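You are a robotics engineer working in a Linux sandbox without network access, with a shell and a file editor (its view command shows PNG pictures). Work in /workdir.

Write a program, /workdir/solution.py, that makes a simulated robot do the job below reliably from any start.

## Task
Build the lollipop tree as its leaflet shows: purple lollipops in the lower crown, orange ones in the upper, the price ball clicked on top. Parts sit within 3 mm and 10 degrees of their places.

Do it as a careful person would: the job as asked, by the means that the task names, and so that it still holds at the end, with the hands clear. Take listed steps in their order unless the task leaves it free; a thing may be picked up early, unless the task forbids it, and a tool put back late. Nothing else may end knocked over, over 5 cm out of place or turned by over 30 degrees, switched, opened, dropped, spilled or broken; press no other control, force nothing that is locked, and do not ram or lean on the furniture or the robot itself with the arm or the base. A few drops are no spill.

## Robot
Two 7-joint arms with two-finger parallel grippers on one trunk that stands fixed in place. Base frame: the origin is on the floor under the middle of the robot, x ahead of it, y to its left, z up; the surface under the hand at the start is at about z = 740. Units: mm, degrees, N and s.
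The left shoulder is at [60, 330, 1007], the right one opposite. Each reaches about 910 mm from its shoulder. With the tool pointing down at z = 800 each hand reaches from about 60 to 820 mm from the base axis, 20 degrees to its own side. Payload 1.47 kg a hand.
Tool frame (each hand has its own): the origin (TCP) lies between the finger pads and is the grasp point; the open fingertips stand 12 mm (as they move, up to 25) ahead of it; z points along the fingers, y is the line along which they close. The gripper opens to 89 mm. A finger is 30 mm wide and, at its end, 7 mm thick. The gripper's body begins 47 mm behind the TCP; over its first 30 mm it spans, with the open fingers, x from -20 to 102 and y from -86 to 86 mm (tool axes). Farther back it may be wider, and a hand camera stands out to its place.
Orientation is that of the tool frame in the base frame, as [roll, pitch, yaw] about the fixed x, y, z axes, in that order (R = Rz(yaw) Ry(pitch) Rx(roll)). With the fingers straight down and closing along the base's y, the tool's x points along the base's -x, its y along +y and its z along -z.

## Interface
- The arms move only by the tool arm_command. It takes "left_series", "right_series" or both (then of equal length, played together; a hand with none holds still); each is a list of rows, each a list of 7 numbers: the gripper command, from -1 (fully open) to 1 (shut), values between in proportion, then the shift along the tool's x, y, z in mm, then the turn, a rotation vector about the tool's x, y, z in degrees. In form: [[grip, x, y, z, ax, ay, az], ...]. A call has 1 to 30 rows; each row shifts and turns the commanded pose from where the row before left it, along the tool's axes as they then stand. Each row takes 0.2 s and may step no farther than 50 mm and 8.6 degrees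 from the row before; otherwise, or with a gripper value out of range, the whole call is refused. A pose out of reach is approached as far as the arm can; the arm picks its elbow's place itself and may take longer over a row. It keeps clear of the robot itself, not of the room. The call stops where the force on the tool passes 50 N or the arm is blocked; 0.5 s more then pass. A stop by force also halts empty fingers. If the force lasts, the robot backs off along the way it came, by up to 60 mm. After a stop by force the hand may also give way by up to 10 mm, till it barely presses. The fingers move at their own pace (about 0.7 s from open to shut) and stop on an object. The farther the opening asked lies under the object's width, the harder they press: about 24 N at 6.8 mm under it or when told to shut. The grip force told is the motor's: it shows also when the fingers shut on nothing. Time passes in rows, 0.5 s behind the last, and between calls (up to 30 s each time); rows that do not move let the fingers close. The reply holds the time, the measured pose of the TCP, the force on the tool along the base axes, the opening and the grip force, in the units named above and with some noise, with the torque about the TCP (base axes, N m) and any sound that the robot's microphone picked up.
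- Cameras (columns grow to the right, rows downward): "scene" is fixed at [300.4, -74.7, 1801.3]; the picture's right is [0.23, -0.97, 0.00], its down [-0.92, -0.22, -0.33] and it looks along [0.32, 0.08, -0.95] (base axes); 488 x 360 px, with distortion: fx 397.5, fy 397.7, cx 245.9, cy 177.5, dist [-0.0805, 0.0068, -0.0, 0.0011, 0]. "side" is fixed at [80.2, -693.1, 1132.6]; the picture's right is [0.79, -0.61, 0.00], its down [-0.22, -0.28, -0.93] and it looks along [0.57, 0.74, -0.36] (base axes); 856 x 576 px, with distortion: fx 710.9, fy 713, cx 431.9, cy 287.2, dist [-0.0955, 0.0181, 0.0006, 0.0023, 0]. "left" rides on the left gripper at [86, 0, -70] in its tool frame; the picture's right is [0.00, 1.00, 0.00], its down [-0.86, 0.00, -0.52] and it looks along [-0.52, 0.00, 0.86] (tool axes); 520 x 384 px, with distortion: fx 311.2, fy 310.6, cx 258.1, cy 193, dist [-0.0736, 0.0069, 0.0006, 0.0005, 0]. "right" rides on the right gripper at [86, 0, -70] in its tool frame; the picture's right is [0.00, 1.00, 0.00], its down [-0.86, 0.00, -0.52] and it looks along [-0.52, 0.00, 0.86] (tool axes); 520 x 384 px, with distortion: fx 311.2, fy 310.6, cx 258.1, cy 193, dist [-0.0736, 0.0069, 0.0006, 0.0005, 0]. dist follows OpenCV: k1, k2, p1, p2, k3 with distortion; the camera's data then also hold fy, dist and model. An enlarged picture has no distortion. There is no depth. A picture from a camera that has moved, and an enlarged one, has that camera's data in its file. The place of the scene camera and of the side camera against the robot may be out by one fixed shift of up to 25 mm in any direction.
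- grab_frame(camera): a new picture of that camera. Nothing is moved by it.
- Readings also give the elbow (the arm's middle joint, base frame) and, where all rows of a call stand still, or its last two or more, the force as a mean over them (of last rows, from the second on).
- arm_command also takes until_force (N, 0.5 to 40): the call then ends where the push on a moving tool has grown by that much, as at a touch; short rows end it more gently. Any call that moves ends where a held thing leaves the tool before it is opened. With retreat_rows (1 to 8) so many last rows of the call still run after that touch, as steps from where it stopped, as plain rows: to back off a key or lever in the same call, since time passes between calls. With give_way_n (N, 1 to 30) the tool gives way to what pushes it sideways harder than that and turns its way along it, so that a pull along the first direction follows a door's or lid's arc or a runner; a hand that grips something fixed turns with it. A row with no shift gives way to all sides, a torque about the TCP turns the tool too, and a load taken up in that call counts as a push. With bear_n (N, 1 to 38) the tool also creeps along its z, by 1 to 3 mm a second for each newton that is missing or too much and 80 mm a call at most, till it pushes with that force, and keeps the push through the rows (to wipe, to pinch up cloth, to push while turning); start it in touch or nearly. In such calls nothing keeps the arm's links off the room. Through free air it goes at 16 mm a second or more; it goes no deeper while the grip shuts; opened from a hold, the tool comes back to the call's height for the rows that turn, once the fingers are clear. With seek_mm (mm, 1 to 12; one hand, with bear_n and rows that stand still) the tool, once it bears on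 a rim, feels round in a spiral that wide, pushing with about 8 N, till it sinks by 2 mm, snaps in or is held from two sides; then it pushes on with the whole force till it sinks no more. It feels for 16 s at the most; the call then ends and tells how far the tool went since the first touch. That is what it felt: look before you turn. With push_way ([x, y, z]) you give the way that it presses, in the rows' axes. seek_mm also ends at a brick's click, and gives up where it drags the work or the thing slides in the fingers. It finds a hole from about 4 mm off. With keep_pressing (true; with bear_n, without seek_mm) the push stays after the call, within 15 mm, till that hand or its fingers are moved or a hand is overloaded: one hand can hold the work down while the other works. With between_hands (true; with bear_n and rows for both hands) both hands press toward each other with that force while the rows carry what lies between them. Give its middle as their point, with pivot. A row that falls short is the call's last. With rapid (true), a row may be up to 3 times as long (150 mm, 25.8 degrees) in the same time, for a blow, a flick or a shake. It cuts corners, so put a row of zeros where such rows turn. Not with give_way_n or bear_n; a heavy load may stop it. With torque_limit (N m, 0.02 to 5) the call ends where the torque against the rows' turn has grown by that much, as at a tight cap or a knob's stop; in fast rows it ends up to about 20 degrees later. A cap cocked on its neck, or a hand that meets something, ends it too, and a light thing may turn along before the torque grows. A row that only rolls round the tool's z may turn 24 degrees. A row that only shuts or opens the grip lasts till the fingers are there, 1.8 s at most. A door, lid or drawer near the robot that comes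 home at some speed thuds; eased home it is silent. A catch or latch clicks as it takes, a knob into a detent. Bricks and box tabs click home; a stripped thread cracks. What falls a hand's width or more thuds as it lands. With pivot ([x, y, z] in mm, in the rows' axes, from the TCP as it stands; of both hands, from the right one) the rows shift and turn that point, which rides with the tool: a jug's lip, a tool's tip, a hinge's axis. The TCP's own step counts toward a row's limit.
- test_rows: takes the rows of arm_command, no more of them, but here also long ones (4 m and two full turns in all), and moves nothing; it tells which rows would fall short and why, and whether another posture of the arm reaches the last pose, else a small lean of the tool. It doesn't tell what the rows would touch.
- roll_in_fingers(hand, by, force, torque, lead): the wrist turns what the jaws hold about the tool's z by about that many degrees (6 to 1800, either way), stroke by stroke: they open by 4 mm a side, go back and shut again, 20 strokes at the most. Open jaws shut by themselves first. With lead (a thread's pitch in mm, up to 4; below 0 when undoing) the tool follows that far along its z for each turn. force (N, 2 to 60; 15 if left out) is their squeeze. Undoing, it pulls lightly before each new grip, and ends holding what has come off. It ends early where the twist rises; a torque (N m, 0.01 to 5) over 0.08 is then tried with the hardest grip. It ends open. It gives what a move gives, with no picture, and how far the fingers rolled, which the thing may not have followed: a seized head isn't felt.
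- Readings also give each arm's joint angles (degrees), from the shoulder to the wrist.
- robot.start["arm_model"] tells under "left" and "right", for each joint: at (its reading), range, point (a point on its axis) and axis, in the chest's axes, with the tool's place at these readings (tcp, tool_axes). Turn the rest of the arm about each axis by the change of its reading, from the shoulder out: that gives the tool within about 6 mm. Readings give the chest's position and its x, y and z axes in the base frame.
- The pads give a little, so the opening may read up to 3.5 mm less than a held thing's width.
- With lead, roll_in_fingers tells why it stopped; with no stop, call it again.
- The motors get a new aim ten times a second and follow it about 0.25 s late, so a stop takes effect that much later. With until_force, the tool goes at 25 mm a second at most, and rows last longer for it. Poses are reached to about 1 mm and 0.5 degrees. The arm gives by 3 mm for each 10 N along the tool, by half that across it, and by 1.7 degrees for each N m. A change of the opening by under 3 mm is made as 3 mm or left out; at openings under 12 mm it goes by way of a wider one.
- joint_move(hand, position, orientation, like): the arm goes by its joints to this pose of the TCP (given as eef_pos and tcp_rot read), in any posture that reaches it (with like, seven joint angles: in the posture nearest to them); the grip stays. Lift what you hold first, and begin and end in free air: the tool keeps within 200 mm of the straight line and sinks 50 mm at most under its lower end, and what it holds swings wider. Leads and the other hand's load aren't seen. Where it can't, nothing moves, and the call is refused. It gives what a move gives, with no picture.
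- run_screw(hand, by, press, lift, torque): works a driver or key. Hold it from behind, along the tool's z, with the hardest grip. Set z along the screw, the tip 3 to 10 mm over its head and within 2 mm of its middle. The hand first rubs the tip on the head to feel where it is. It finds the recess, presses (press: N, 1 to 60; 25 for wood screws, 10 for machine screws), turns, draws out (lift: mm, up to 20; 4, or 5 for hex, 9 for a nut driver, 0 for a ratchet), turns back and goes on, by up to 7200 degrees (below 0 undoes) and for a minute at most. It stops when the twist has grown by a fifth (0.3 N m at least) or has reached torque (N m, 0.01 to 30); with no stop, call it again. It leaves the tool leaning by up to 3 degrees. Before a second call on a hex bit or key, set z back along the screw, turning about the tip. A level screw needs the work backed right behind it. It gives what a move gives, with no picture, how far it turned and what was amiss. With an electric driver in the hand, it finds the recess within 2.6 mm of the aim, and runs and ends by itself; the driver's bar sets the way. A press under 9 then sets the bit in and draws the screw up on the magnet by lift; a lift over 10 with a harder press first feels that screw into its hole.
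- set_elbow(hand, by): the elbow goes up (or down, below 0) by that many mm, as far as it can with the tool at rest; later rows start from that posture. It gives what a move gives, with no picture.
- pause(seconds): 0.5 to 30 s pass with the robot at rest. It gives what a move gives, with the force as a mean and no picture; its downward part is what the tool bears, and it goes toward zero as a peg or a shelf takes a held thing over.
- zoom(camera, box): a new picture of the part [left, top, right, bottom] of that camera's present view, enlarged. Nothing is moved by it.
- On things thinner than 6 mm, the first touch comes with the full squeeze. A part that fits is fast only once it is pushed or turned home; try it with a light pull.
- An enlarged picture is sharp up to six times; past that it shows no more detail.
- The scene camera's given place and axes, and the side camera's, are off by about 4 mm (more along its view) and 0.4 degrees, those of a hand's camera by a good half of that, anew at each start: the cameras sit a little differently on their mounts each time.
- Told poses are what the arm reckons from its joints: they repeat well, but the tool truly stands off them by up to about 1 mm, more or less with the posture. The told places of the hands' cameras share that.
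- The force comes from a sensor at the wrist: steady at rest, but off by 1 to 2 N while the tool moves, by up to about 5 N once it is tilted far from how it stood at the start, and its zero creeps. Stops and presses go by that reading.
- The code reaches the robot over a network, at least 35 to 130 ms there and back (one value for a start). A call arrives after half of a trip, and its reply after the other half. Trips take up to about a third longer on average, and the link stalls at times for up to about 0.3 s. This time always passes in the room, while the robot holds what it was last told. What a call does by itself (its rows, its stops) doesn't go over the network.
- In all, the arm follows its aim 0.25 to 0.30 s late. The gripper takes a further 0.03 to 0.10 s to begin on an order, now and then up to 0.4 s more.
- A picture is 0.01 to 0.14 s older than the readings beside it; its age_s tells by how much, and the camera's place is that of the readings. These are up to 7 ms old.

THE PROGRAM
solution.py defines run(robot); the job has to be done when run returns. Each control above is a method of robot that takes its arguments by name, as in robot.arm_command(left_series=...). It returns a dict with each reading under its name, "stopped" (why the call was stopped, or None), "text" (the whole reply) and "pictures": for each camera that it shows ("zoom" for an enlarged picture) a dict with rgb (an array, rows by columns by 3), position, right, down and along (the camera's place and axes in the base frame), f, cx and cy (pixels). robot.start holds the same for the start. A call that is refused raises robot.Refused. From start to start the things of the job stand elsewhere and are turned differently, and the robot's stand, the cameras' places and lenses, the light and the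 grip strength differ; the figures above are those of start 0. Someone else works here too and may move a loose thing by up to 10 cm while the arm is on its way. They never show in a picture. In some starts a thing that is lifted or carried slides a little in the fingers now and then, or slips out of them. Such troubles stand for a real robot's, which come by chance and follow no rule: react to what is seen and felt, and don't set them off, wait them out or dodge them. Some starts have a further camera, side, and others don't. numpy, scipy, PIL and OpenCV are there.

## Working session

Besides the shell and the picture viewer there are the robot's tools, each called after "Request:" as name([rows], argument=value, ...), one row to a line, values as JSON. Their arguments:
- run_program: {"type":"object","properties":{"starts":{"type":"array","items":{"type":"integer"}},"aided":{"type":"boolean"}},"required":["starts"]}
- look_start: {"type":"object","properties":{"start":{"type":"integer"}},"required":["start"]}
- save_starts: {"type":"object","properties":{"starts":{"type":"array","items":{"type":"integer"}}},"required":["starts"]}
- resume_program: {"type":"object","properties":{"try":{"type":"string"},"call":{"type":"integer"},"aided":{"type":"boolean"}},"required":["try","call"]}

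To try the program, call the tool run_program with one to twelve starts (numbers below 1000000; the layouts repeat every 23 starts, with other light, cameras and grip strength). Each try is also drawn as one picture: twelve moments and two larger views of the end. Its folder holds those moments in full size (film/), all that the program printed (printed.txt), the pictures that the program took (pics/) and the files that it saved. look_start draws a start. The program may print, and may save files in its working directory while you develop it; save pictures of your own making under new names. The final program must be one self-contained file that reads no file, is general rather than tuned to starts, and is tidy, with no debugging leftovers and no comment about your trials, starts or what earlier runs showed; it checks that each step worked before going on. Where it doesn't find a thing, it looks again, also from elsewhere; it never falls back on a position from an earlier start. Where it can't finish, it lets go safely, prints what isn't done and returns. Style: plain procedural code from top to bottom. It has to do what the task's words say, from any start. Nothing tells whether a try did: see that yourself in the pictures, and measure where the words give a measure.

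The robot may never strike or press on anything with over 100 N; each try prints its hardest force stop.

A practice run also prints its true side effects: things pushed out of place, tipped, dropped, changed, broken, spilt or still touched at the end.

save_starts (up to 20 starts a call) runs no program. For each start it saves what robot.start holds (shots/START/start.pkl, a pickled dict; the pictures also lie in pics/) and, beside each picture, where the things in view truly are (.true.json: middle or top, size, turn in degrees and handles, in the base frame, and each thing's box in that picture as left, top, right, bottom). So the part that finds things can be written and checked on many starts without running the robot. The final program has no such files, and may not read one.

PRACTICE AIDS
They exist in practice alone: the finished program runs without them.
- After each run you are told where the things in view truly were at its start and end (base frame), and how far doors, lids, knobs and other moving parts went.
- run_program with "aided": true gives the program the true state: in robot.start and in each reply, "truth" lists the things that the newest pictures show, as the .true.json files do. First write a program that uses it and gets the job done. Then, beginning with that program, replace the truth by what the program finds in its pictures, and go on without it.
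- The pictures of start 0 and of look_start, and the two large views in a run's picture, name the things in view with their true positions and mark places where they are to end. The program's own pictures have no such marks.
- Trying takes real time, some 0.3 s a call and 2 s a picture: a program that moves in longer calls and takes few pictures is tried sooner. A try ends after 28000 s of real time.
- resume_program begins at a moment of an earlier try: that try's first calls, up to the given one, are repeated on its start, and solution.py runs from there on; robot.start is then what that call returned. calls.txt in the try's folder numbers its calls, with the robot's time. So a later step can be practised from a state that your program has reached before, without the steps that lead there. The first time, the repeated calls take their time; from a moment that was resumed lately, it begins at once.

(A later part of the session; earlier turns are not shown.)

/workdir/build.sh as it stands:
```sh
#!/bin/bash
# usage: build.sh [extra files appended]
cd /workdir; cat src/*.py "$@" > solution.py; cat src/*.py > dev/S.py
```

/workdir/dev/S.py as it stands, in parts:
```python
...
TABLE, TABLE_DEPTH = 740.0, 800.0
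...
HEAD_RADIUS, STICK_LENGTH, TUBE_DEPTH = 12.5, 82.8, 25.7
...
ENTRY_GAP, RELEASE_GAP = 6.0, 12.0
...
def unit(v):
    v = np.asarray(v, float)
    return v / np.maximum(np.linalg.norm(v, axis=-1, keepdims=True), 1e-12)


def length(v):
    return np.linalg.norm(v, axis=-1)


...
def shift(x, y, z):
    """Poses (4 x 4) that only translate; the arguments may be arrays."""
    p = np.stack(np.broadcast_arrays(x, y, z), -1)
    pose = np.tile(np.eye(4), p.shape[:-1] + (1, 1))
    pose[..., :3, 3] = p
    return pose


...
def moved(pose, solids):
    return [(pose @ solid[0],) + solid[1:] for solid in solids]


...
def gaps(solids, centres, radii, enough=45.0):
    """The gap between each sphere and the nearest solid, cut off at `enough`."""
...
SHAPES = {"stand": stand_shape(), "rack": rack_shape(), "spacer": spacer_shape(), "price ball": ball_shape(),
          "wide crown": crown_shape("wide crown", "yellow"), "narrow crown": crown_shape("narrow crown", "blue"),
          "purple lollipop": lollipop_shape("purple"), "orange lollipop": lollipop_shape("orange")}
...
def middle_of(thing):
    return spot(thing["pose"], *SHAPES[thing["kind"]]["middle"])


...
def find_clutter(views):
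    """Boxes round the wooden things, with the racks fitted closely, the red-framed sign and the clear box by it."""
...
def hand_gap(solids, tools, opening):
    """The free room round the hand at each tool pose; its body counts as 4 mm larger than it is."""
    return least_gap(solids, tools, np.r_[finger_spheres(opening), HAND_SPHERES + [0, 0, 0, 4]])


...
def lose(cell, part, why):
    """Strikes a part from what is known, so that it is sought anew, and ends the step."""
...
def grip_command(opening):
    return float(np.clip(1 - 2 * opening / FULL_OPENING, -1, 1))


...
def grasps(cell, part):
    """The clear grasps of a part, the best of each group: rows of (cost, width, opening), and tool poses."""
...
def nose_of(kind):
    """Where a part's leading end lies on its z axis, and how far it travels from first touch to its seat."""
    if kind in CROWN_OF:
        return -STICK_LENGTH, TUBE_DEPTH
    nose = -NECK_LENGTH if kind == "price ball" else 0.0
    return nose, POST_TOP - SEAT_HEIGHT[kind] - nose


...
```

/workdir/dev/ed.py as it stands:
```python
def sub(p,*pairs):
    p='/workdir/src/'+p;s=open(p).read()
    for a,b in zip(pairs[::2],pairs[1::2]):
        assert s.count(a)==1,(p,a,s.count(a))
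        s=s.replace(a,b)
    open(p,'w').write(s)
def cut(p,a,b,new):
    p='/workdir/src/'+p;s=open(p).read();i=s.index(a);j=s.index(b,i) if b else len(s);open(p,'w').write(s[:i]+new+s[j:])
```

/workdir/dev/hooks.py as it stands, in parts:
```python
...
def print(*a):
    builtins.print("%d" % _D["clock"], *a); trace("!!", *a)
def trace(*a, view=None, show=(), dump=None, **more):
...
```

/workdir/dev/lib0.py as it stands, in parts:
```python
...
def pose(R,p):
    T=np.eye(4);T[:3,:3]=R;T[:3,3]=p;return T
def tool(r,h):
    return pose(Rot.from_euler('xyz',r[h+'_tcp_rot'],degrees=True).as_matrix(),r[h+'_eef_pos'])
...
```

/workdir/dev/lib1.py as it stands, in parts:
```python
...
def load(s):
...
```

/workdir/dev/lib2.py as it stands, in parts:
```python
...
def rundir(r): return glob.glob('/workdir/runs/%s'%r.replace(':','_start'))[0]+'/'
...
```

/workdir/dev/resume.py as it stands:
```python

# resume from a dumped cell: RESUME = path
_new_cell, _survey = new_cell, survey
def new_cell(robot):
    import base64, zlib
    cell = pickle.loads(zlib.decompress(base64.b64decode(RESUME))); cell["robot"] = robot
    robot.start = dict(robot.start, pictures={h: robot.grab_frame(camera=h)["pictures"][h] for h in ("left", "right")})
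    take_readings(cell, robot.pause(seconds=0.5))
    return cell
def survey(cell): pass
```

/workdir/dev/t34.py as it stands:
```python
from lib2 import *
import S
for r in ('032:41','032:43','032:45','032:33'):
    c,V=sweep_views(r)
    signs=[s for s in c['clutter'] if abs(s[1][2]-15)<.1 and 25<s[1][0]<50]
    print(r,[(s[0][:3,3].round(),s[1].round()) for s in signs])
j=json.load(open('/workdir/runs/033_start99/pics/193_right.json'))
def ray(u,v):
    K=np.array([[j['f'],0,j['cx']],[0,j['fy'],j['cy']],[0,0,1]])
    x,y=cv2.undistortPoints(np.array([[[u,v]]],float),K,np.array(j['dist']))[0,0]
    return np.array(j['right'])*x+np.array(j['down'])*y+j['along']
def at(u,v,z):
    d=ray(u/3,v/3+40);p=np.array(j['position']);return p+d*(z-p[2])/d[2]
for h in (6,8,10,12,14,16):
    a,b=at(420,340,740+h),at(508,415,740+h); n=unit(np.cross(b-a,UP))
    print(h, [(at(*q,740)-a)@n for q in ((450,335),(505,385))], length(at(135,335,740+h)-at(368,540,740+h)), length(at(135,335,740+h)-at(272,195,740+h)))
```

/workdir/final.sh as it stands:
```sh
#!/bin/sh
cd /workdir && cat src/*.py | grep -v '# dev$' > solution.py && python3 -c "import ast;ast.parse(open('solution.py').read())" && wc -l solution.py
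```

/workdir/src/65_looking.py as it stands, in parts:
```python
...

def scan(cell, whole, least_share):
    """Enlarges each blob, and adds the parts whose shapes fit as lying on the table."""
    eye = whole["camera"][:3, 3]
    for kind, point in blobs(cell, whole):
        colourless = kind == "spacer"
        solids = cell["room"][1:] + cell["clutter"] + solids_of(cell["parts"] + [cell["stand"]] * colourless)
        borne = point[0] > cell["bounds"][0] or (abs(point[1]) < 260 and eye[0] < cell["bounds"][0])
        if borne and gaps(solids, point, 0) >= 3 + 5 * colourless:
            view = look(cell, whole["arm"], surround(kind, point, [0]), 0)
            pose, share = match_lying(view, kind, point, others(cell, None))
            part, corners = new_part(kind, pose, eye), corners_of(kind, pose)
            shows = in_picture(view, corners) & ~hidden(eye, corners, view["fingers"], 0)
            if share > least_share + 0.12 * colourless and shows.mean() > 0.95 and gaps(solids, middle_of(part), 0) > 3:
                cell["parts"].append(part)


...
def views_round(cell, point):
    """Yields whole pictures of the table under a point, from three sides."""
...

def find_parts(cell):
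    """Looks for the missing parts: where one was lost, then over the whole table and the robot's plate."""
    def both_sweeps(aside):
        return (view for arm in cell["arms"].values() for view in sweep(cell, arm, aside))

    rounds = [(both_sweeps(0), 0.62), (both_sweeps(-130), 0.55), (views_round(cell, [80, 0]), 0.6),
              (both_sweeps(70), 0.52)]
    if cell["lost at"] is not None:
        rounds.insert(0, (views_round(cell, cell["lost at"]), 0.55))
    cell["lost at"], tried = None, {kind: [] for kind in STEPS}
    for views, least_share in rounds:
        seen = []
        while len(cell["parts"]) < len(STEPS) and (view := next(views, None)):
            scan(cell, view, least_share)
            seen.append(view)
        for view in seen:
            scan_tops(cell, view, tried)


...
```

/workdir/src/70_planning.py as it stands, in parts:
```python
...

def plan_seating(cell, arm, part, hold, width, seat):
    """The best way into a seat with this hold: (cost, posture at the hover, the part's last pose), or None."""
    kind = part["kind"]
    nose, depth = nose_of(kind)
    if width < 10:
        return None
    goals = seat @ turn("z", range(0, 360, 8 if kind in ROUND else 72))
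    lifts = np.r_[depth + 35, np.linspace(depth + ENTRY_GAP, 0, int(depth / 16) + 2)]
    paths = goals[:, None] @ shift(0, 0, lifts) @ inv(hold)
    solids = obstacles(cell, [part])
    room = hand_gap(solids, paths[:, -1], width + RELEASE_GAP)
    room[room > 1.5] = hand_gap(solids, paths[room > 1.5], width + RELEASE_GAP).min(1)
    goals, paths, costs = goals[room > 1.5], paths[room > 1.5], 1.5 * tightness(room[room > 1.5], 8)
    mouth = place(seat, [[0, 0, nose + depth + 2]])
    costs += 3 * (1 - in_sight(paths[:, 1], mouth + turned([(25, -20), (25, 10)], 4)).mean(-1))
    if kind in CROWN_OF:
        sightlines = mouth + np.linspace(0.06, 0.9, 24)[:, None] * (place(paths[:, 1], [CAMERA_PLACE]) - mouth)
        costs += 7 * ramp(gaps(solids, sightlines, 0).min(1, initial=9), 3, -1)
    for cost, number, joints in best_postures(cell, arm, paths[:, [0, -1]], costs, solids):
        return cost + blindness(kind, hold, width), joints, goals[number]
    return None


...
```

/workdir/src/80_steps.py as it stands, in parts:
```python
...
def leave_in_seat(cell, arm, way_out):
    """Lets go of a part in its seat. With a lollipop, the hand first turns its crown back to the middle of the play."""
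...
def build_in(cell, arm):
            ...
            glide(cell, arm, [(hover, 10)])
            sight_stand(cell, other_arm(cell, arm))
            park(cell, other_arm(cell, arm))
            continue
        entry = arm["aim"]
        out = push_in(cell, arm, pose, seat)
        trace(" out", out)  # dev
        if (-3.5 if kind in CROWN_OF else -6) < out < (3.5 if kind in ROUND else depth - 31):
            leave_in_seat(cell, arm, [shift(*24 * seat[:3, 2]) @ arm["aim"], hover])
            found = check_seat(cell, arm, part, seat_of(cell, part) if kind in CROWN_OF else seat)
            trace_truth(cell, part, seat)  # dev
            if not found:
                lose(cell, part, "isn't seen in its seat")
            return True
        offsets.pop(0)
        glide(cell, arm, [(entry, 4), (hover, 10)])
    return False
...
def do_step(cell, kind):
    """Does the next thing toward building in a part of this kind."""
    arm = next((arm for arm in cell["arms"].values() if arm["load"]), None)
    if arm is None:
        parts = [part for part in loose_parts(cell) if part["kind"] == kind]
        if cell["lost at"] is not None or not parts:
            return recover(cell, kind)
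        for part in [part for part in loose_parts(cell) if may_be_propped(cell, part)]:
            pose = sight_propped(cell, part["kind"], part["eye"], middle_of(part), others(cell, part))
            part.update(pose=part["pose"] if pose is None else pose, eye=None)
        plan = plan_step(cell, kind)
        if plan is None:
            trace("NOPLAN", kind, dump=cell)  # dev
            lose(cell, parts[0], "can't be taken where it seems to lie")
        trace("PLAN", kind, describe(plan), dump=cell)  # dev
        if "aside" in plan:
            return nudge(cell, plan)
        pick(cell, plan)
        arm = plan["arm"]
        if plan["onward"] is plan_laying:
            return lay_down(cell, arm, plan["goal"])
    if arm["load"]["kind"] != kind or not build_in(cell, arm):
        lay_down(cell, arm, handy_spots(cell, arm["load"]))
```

```bash
cd /workdir/dev && grep -n "def sheet" lib*.py; grep -n "^4[4-9][0-9]/\|^50[0-8]/" ../runs/034_start96/trace.txt | grep -v " leg\|anchor" | cut -c1-150; python3 one.py 034:96 560 900
```

```text
lib1.py:21:def sheet(ims,cols,out='/tmp/o.png',w=None):
245:445/298  pushed [-1.3 0.1 -0.9] [1.5 -2.1 0.7]
246:445/299 hold 0.93 [-0.1 -0.1 -0.1] 0.13 #128
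247:445/299  out -0.91
248:445/300  twist -0.48 0.60 #129
251:448/304  seat seen 0.95 [0.0 -0.1 -0.3] 3.31 #132
252:448/304 PLAN purple lollipop r LAYING c7.5 at [ 610 -163] w4/16 a-84 sk-0 o[49. 16.] roll-0
255:467/308 confirm purple lollipop 0.97 [-1.4 -1.4 0.0] #133
256:467/308 pick r LAYING c7.7 at [ 608 -165] w4/16 a-84 sk-0 o[33. 16.] roll-0
257:480/314 !! Trying again: the fingers didn't close on the purple lollipop
258:480/314 PLAN purple lollipop l c8.4 at [ 608 -165] w25/37 a52 sk-40 o[-8. 19.] roll4
262:492/320 confirm purple lollipop 0.86 [-0.4 0.7 0.0] #134
263:492/320 pick l c7.7 at [ 608 -164] w25/37 a53 sk-40 o[-8. 19.] roll3
264:504/326 hold 0.98 [0.6 -0.1 0.3] 0.72 #135
265:504/326 seat 0.86 [62.4 60.9 -5.0 59.3 -46.5 118.3 36.0]
268:508/329 hold 0.92 [-0.4 0.8 0.0] 2.61 #136
273:508/331  sight 0.89 [0.2 0.1 0.0] 0.02 0.02 #141
274:508/331  miss [0.2 2.3 29.5] 29.59
 LAID
576/375 pur r c2.2 [453 43] a-68 S.. out-0.3 tw0.1 seen.97,-0.4,4d
615/400 ora l c2.0 [352 117] a-75 S.. out-1.1 tw-1.2 tw-1.5 tw-0.9 seen.93,-0.4,3d
664/434 ora l c1.7 [446 -94] a-67 S.. out-0.9 tw0.7 tw1.3 tw1.0 seen.98,0.0,4d
707/465 ora r c2.2 [ 618 -117] a-75 S.. out-0.4 tw1.0 tw1.3 tw-1.7 seen.90,-0.6,4d
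757/499 ora r c5.0 [ 781 -230] a-82 roll12 S.. out-0.3 tw1.1 tw0.7 tw0.4 seen.97,-0.4,4d
800/530 ora !817 llipop can't be taken as planned!
817/534 ora nudged [32.1 -3.5 -1.7] [0.6 -0.5 3.1]
837/543 ora r c2.6 [ 600 -198] a-75 S S.. out0.5 tw1.0 tw1.1 tw0.6 seen.83,0.7,4d tw0.5 tw0.7 seen.00,0.2,0d seen.90,-0.8,3d seen.97,-0.1,3d seen.95,-0.6,3d seen.87,-0.6,3d seen.92,-0.5,4d
```

View /tmp/o.png

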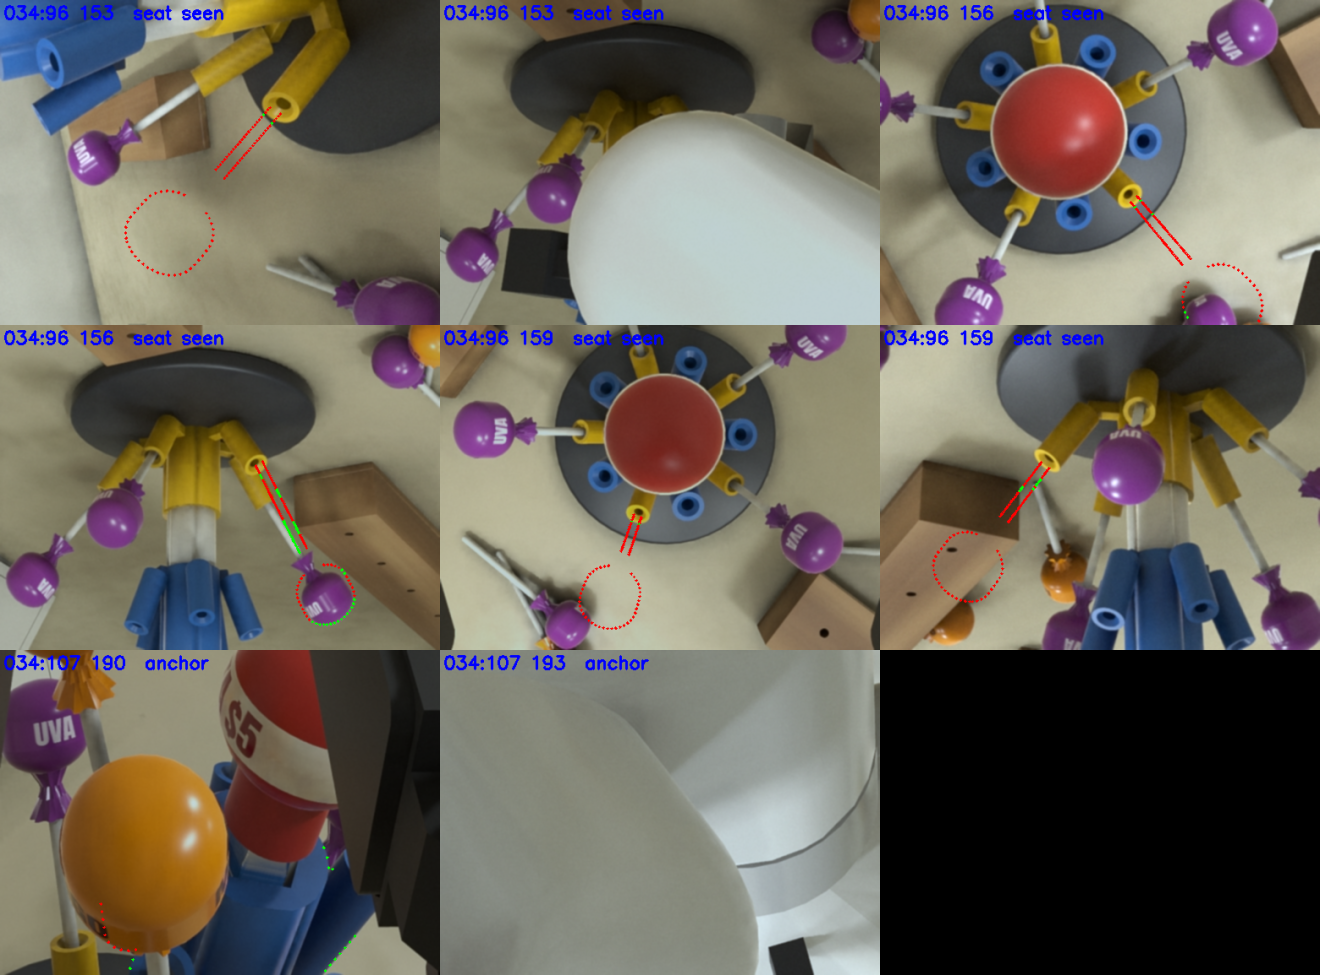

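```bash
cd /workdir && cat src/*.py > dev/S.py && cd dev && cat > t35.py <<'E'
from lib2 import *
def way_off(tools,seat):
    across=tools[...,:3,1]
    return shift(*24*unit(np.cross(np.cross(across,seat[:3,2]),across)).T)@tools
rows=[]
for R in sorted(glob.glob('/workdir/runs/03[024]_*')):
    r=R.split('/')[-1].replace('_start',':');last=None
    for l in open(R+'/trace.txt'):
        w=l.split()
        if w[1]=='pick': width=float([x for x in w if x[0]=='w' and '/' in x][0][1:].split('/')[0])
        if w[1]=='hold': last=int(l.split('#')[-1])
        if w[1]=='out':
            d=pickle.load(open(R+'/dbg/%d.pkl'%last,'rb'));kind,pose=d['show'][0][:2];tool=d['tool']
            own=moved(pose,SHAPES[kind]['solids']);hover=shift(*(nose_of(kind)[1]+35)*pose[:3,2])@tool;off=way_off(tool,pose)
            a=hand_gap(own,np.linspace(tool,hover,40),width+12).min()
            b=hand_gap(own,np.r_[np.linspace(tool,off,12),np.linspace(off,hover,30)],width+12).min()
            rows.append((round(a,1),round(b,1),r,w[0],kind,width,round(np.degrees(np.arcsin(tool[:3,1]@pose[:3,2])))))
rows.sort();print(len(rows))
for x in rows[:14]: print(*x)
print('worst new',sorted(rows,key=lambda x:x[1])[:3])
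E
python3 t35.py
```

```text
181
-4.1 3.1 034:96 518/338 purple lollipop 25.0 -36
-0.7 4.9 032:46 301/198 price ball 35.0 33
0.5 5.1 032:47 446/284 purple lollipop 25.0 20
0.5 5.7 032:32 429/286 purple lollipop 25.0 -20
4.0 4.0 032:32 120/86 wide crown 30.0 0
4.0 4.0 032:41 224/148 narrow crown 12.0 0
4.1 4.1 032:33 211/153 narrow crown 12.0 0
4.1 4.1 034:99 218/144 narrow crown 12.0 0
4.4 4.4 034:96 226/150 narrow crown 12.0 1
4.6 4.6 032:32 234/150 narrow crown 12.0 0
4.7 4.7 032:32 186/124 spacer 25.0 0
4.7 4.7 032:33 123/93 wide crown 30.0 -1
4.7 4.7 034:99 130/91 wide crown 30.0 0
4.7 4.8 032:32 559/360 orange lollipop 25.0 0
worst new [(np.float64(-4.1), np.float64(3.1), '034:96', '518/338', 'purple lollipop', 25.0, -36), (np.float64(4.0), np.float64(4.0), '032:32', '120/86', 'wide crown', 30.0, 0), (np.float64(4.0), np.float64(4.0), '032:41', '224/148', 'narrow crown', 12.0, 0)]
```

```bash
cd /workdir && grep -c way_off src/*.py | tr '\n' ' ' && cd dev && python3 - <<'E'
from ed import *
sub('70_planning.py',
'''def plan_seating(cell, arm, part, hold, width, seat):''',
'''def backed_off(tools, seat):
    """Where the opened hand first goes from a seated part: outward, but only along the faces of its pads."""
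    across = tools[..., :3, 1]
    return shift(*24 * unit(np.cross(np.cross(across, seat[:3, 2]), across)).T) @ tools


def plan_seating(cell, arm, part, hold, width, seat):''',
'''    room = hand_gap(solids, paths[:, -1], width + RELEASE_GAP)
    room[room > 1.5] = hand_gap(solids, paths[room > 1.5], width + RELEASE_GAP).min(1)
''',
'''    swept = np.concatenate([paths, backed_off(paths[:, -1], seat)[:, None]], 1)
    room = hand_gap(solids, paths[:, -1], width + RELEASE_GAP)
    room[room > 1.5] = hand_gap(solids, swept[room > 1.5], width + RELEASE_GAP).min(1)
''')
sub('80_steps.py',
'''leave_in_seat(cell, arm, [shift(*24 * seat[:3, 2]) @ arm["aim"], hover])''',
'''leave_in_seat(cell, arm, [backed_off(arm["aim"], seat), hover])''')
E
cd ..; cat res.sh; ls runs/034_start99/dbg/cell*
```

```text
src/00_header.py:0 src/10_geometry.py:0 src/20_kinematics.py:0 src/30_solids.py:0 src/35_shapes.py:0 src/40_pictures.py:0 src/50_finding.py:0 src/60_motion.py:0 src/65_looking.py:0 src/70_planning.py:0 src/80_steps.py:0 src/90_run.py:0 #!/bin/bash
# usage: res.sh 017:4 458  -> solution.py that goes on from that dumped cell
cd /workdir; python3 -c "
import base64,zlib,sys
print('RESUME =',base64.b64encode(zlib.compress(open('runs/%s/dbg/cell%s.pkl'%(sys.argv[1].replace(':','_start'),sys.argv[2]),'rb').read())))" $1 $2 > /tmp/res.py
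./build.sh dev/hooks.py /tmp/res.py dev/resume.py $3
runs/034_start99/dbg/cell122.pkl
runs/034_start99/dbg/cell148.pkl
runs/034_start99/dbg/cell202.pkl
runs/034_start99/dbg/cell231.pkl
runs/034_start99/dbg/cell266.pkl
runs/034_start99/dbg/cell292.pkl
runs/034_start99/dbg/cell321.pkl
runs/034_start99/dbg/cell340.pkl
runs/034_start99/dbg/cell368.pkl
runs/034_start99/dbg/cell397.pkl
runs/034_start99/dbg/cell428.pkl
runs/034_start99/dbg/cell461.pkl
runs/034_start99/dbg/cell493.pkl
runs/034_start99/dbg/cell520.pkl
runs/034_start99/dbg/cell537.pkl
runs/034_start99/dbg/cell600.pkl
runs/034_start99/dbg/cell601.pkl
runs/034_start99/dbg/cell66.pkl
runs/034_start99/dbg/cell95.pkl
```

```bash
cd /workdir && cat > /tmp/x.py <<'E'

def survey(cell):
    for a in cell["arms"].values(): a["aim"] = a["tool"]; a["grip"] = grip_command(a["opening"])
    cell["parts"] = [p for p in cell["parts"] if p["kind"] != "price ball"]
    cell["lost at"] = cell["arms"]["right"]["tool"][:3, 3]
E
./res.sh 034:99 148 /tmp/x.py
```

```text
(no output)
```

Request:
resume_program(try="033_start99", call=163, aided=false)

```text
start 99: the program ran to its end; ended at 446 s after 172 calls; force stops 0; side effects: none; picture: runs/035_start99/film.png
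truly, at the start (base frame, mm): black tree stand middle [493.0, 111.0, 817.0], turned -177.0 degrees; wide crown middle [716.0, 287.0, 761.0], turned -148.0 degrees; lollipop middle [406.0, 381.0, 748.0], turned 45.0 degrees; lollipop middle [656.0, 129.0, 748.0], turned 35.0 degrees; lollipop middle [406.0, 292.0, 748.0], turned 94.0 degrees; lollipop middle [652.0, -73.0, 748.0], turned 8.0 degrees; lollipop middle [793.0, -67.0, 748.0], turned -111.0 degrees; narrow crown middle [784.0, 157.0, 761.0], turned -105.0 degrees; lollipop middle [387.0, 402.0, 748.0], turned 68.0 degrees; lollipop middle [501.0, -35.0, 748.0], turned 39.0 degrees; lollipop middle [761.0, 43.0, 748.0], turned 165.0 degrees; lollipop middle [661.0, 24.0, 748.0], turned 70.0 degrees; lollipop middle [669.0, -195.0, 748.0], turned 15.0 degrees; white spacer middle [716.0, 409.0, 755.0], turned -8.0 degrees; red price ball middle [714.0, -333.0, 764.0], turned -71.0 degrees; wooden lollipop rack middle [607.0, -155.0, 756.0], turned -93.0 degrees
truly, at the end (base frame, mm): black tree stand middle [493.0, 111.0, 817.0], turned -177.0 degrees; wide crown middle [492.0, 107.0, 781.0], turned -105.0 degrees; lollipop middle [406.0, 381.0, 748.0], turned 45.0 degrees; lollipop middle [656.0, 129.0, 748.0], turned 35.0 degrees; lollipop middle [406.0, 292.0, 748.0], turned 94.0 degrees; lollipop middle [652.0, -73.0, 748.0], turned 8.0 degrees; lollipop middle [793.0, -67.0, 748.0], turned -111.0 degrees; narrow crown middle [494.0, 114.0, 853.0], turned -105.0 degrees; lollipop middle [387.0, 402.0, 748.0], turned 68.0 degrees; lollipop middle [501.0, -35.0, 748.0], turned 39.0 degrees; lollipop middle [761.0, 43.0, 748.0], turned 165.0 degrees; lollipop middle [661.0, 24.0, 748.0], turned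 70.0 degrees; lollipop middle [669.0, -195.0, 748.0], turned 15.0 degrees; white spacer middle [493.0, 111.0, 817.0], turned 38.0 degrees; red price ball middle [750.0, -416.0, 760.0], turned -86.0 degrees; thick gum packet middle [591.0, -541.0, 758.0], turned 0.0 degrees
286 Trying again: the price ball can't be taken where it seems to lie
315 Trying again: the price ball can't be taken where it seems to lie
346 Trying again: the price ball can't be taken where it seems to lie
376 Trying again: the price ball can't be taken where it seems to lie
406 Trying again: the price ball can't be taken where it seems to lie
437 Trying again: the price ball can't be taken where it seems to lie
445 Not done: price ball, purple lollipop, purple lollipop, purple lollipop, purple lollipop, purple lollipop, orange lollipop, orange lollipop, orange lollipop, orange lollipop, orange lollipop
```

```bash
cd /workdir && grep -v " leg\|anchor" runs/035_start99/trace.txt | cut -c1-140 | head -20; cd dev; cat > t36.py <<'E'
from lib2 import *
f=sorted(glob.glob(rundir('035:99')+'dbg/cell*.pkl'),key=lambda f:int(f.split('cell')[-1][:-4]))
for g in f[:4]:
    c=pickle.load(open(g,'rb'))
    p=[p for p in c['parts'] if p['kind']=='price ball'][0]
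    print(g.split('/')[-1],p['pose'][:3,3].round(1),p['pose'][:3,2].round(2),p['eye'],len(grasps(c,p)[0]))
for s in c['clutter']+c['room'][1:]:
    if gaps([s],p['pose'][:3,3],0,200.)<150: print(s[0][:3,3].round(),s[1].round(),gaps([s],p['pose'][:3,3],0,200.).round(1))
E
python3 t36.py
```

```text
255/10  seat seen 0.56 [-1.8 0.1 -1.3] 0.24 #3
263/16  seat seen 0.66 [0.6 -0.0 11.7] 0.21 #6
286/34 propped price ball [776.3 -414.0 757.8] 0.50 #7
286/34 NOPLAN price ball
286/34 !! Trying again: the price ball can't be taken where it seems to lie
315/59 propped price ball [759.0 -415.0 770.1] 0.90 #8
315/59 NOPLAN price ball
315/59 !! Trying again: the price ball can't be taken where it seems to lie
346/86 propped price ball [759.0 -415.0 770.1] 0.90 #9
346/86 NOPLAN price ball
346/86 !! Trying again: the price ball can't be taken where it seems to lie
376/114 propped price ball [756.0 -415.0 770.1] 0.90 #10
376/114 NOPLAN price ball
376/114 !! Trying again: the price ball can't be taken where it seems to lie
406/142 propped price ball [759.0 -415.0 770.1] 0.90 #11
406/142 NOPLAN price ball
406/142 !! Trying again: the price ball can't be taken where it seems to lie
437/169 propped price ball [759.0 -415.0 770.1] 0.90 #12
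437/169 NOPLAN price ball
437/169 !! Trying again: the price ball can't be taken where it seems to lie
cell34.pkl [ 776.3 -414.   757.8] [ 0.86 -0.51  0.07] None 0
cell59.pkl [ 745.3 -417.1  757.6] [-0.82 -0.21 -0.53] None 0
cell86.pkl [ 745.3 -417.   757.3] [-0.82 -0.2  -0.53] None 0
cell114.pkl [ 745.4 -417.   757.5] [-0.82 -0.2  -0.54] None 0
[ 627. -469.  755.] [99. 78. 15.] 40.4
[ 771. -410.  746.] [40. 30.  6.] 4.5
[ 771. -522.  790.] [36. 34. 50.] 71.5
[1011. -674.  832.] [100. 150. 158.] 149.9
```

```bash
cd /workdir/dev && cat >> t34.py <<'E'
print([at(*q,751).round() for q in ((135,335),(368,540),(512,425),(272,195))], np.mean([at(*q,751).round() for q in ((135,335),(368,540),(512,425),(272,195))],0))
E
python3 t34.py | tail -1; cd ..; python3 - <<'E'
from PIL import Image
R='runs/033_start99/film/'
ims=[Image.open(R+f) for f in ('04_197s.png','05_278s.png')]
print(ims[0].size)
W,H=ims[0].size
M=Image.new('RGB',(1000,500))
for k,i in enumerate(ims): M.paste(i.crop((int(W*.75),int(H*.66),W,H)).resize((500,500),Image.LANCZOS),(500*k,0))
M.save('/tmp/m.png')
E
```

```text
[array([ 808., -459.,  751.]), array([ 831., -386.,  751.]), array([ 775., -371.,  751.]), array([ 755., -443.,  751.])] [ 792.25 -414.75  751.  ]
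(640, 400)
```

View /tmp/m.png

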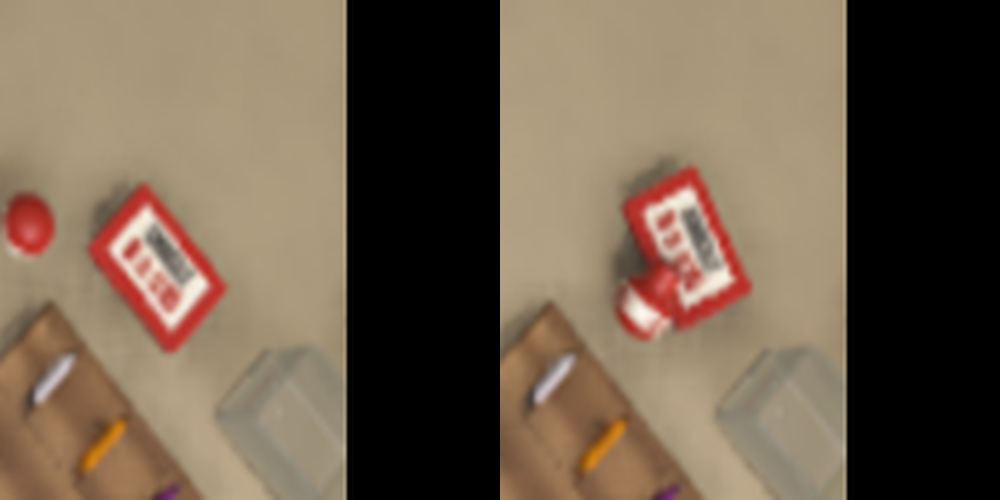

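```bash
cd /workdir/dev && python3 - <<'E'
from ed import *
sub('65_looking.py',
'''def scan(cell, whole, least_share):''',
'''def room_under(solids, point):
    """How much free table there is round the spot under a point."""
    return gaps(solids, np.r_[point[:2], TABLE + HEAD_RADIUS], 0)


def scan(cell, whole, least_share):''',
'''        if borne and gaps(solids, point, 0) >= 3 + 5 * colourless:''',
'''        if borne and room_under(solids, point) >= 3 + 5 * colourless:''',
'''            if share > least_share + 0.12 * colourless and shows.mean() > 0.95 and gaps(solids, middle_of(part), 0) > 3:
''',
'''            fits = share > least_share + 0.12 * colourless and shows.mean() > 0.95
            if fits and room_under(solids, middle_of(part)) > 3:
''',
'''def find_parts(cell):''',
'''def remap_clutter(cell, point):
    """Measures the low things round a point anew, as a falling part may have pushed them."""
    for new in find_clutter(list(views_round(cell, point))):
        for number, (pose, half, *_) in enumerate(cell["clutter"]):
            if half[2] < 20 and np.abs(new[1] - half).max() < 6 and length(new[0][:3, 3] - pose[:3, 3]) < 60:
                cell["clutter"][number] = new


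def find_parts(cell):''')
sub('80_steps.py',
'''            lose(cell, parts[0], "can't be taken where it seems to lie")''',
'''            remap_clutter(cell, middle_of(parts[0]))
            lose(cell, parts[0], "can't be taken where it seems to lie")''')
E
cd ..; ./res.sh 034:99 148 /tmp/x.py
```

```text
(no output)
```

Request:
resume_program(try="033_start99", call=163, aided=false)

```text
start 99: the program ran to its end; ended at 933 s after 468 calls; force stops 0; side effects: none; picture: runs/036_start99/film.png
truly, at the start (base frame, mm): black tree stand middle [493.0, 111.0, 817.0], turned -177.0 degrees; wide crown middle [716.0, 287.0, 761.0], turned -148.0 degrees; lollipop middle [406.0, 381.0, 748.0], turned 45.0 degrees; lollipop middle [656.0, 129.0, 748.0], turned 35.0 degrees; lollipop middle [406.0, 292.0, 748.0], turned 94.0 degrees; lollipop middle [652.0, -73.0, 748.0], turned 8.0 degrees; lollipop middle [793.0, -67.0, 748.0], turned -111.0 degrees; narrow crown middle [784.0, 157.0, 761.0], turned -105.0 degrees; lollipop middle [387.0, 402.0, 748.0], turned 68.0 degrees; lollipop middle [501.0, -35.0, 748.0], turned 39.0 degrees; lollipop middle [761.0, 43.0, 748.0], turned 165.0 degrees; lollipop middle [661.0, 24.0, 748.0], turned 70.0 degrees; lollipop middle [669.0, -195.0, 748.0], turned 15.0 degrees; white spacer middle [716.0, 409.0, 755.0], turned -8.0 degrees; red price ball middle [714.0, -333.0, 764.0], turned -71.0 degrees; wooden lollipop rack middle [607.0, -155.0, 756.0], turned -93.0 degrees
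truly, at the end (base frame, mm): black tree stand middle [493.0, 111.0, 817.0], turned -177.0 degrees; wide crown middle [493.0, 107.0, 781.0], turned -105.0 degrees; lollipop middle [473.0, 166.0, 805.0], turned -85.0 degrees; lollipop middle [543.0, 79.0, 805.0], turned 117.0 degrees; lollipop middle [540.0, 149.0, 805.0], turned 9.0 degrees; lollipop middle [435.0, 108.0, 805.0], turned -147.0 degrees; lollipop middle [479.0, 54.0, 805.0], turned -50.0 degrees; narrow crown middle [495.0, 114.0, 853.0], turned -105.0 degrees; lollipop middle [504.0, 149.0, 883.0], turned 88.0 degrees; lollipop middle [533.0, 113.0, 883.0], turned -33.0 degrees; lollipop middle [461.0, 133.0, 883.0], turned 172.0 degrees; lollipop middle [463.0, 86.0, 883.0], turned -176.0 degrees; lollipop middle [508.0, 75.0, 883.0], turned 82.0 degrees; white spacer middle [494.0, 111.0, 817.0], turned 39.0 degrees; red price ball middle [493.0, 111.0, 906.0], turned -9.0 degrees; thick gum packet middle [591.0, -541.0, 758.0], turned 0.0 degrees
302 Trying again: the price ball can't be taken where it seems to lie
932 The tree is built.
```

```bash
cd /workdir && ./final.sh && grep -c 'trace\|describe\|dev_\|# dev' solution.py; awk 'length>120' solution.py; cp solution.py old/final_4.py; diff old/final_3.py solution.py | grep -c '^[<>]'; md5sum solution.py
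```

```text
2146 solution.py
0
60
718e74c4e9d5e7ffd8dc085ee0316e1d  solution.py
```

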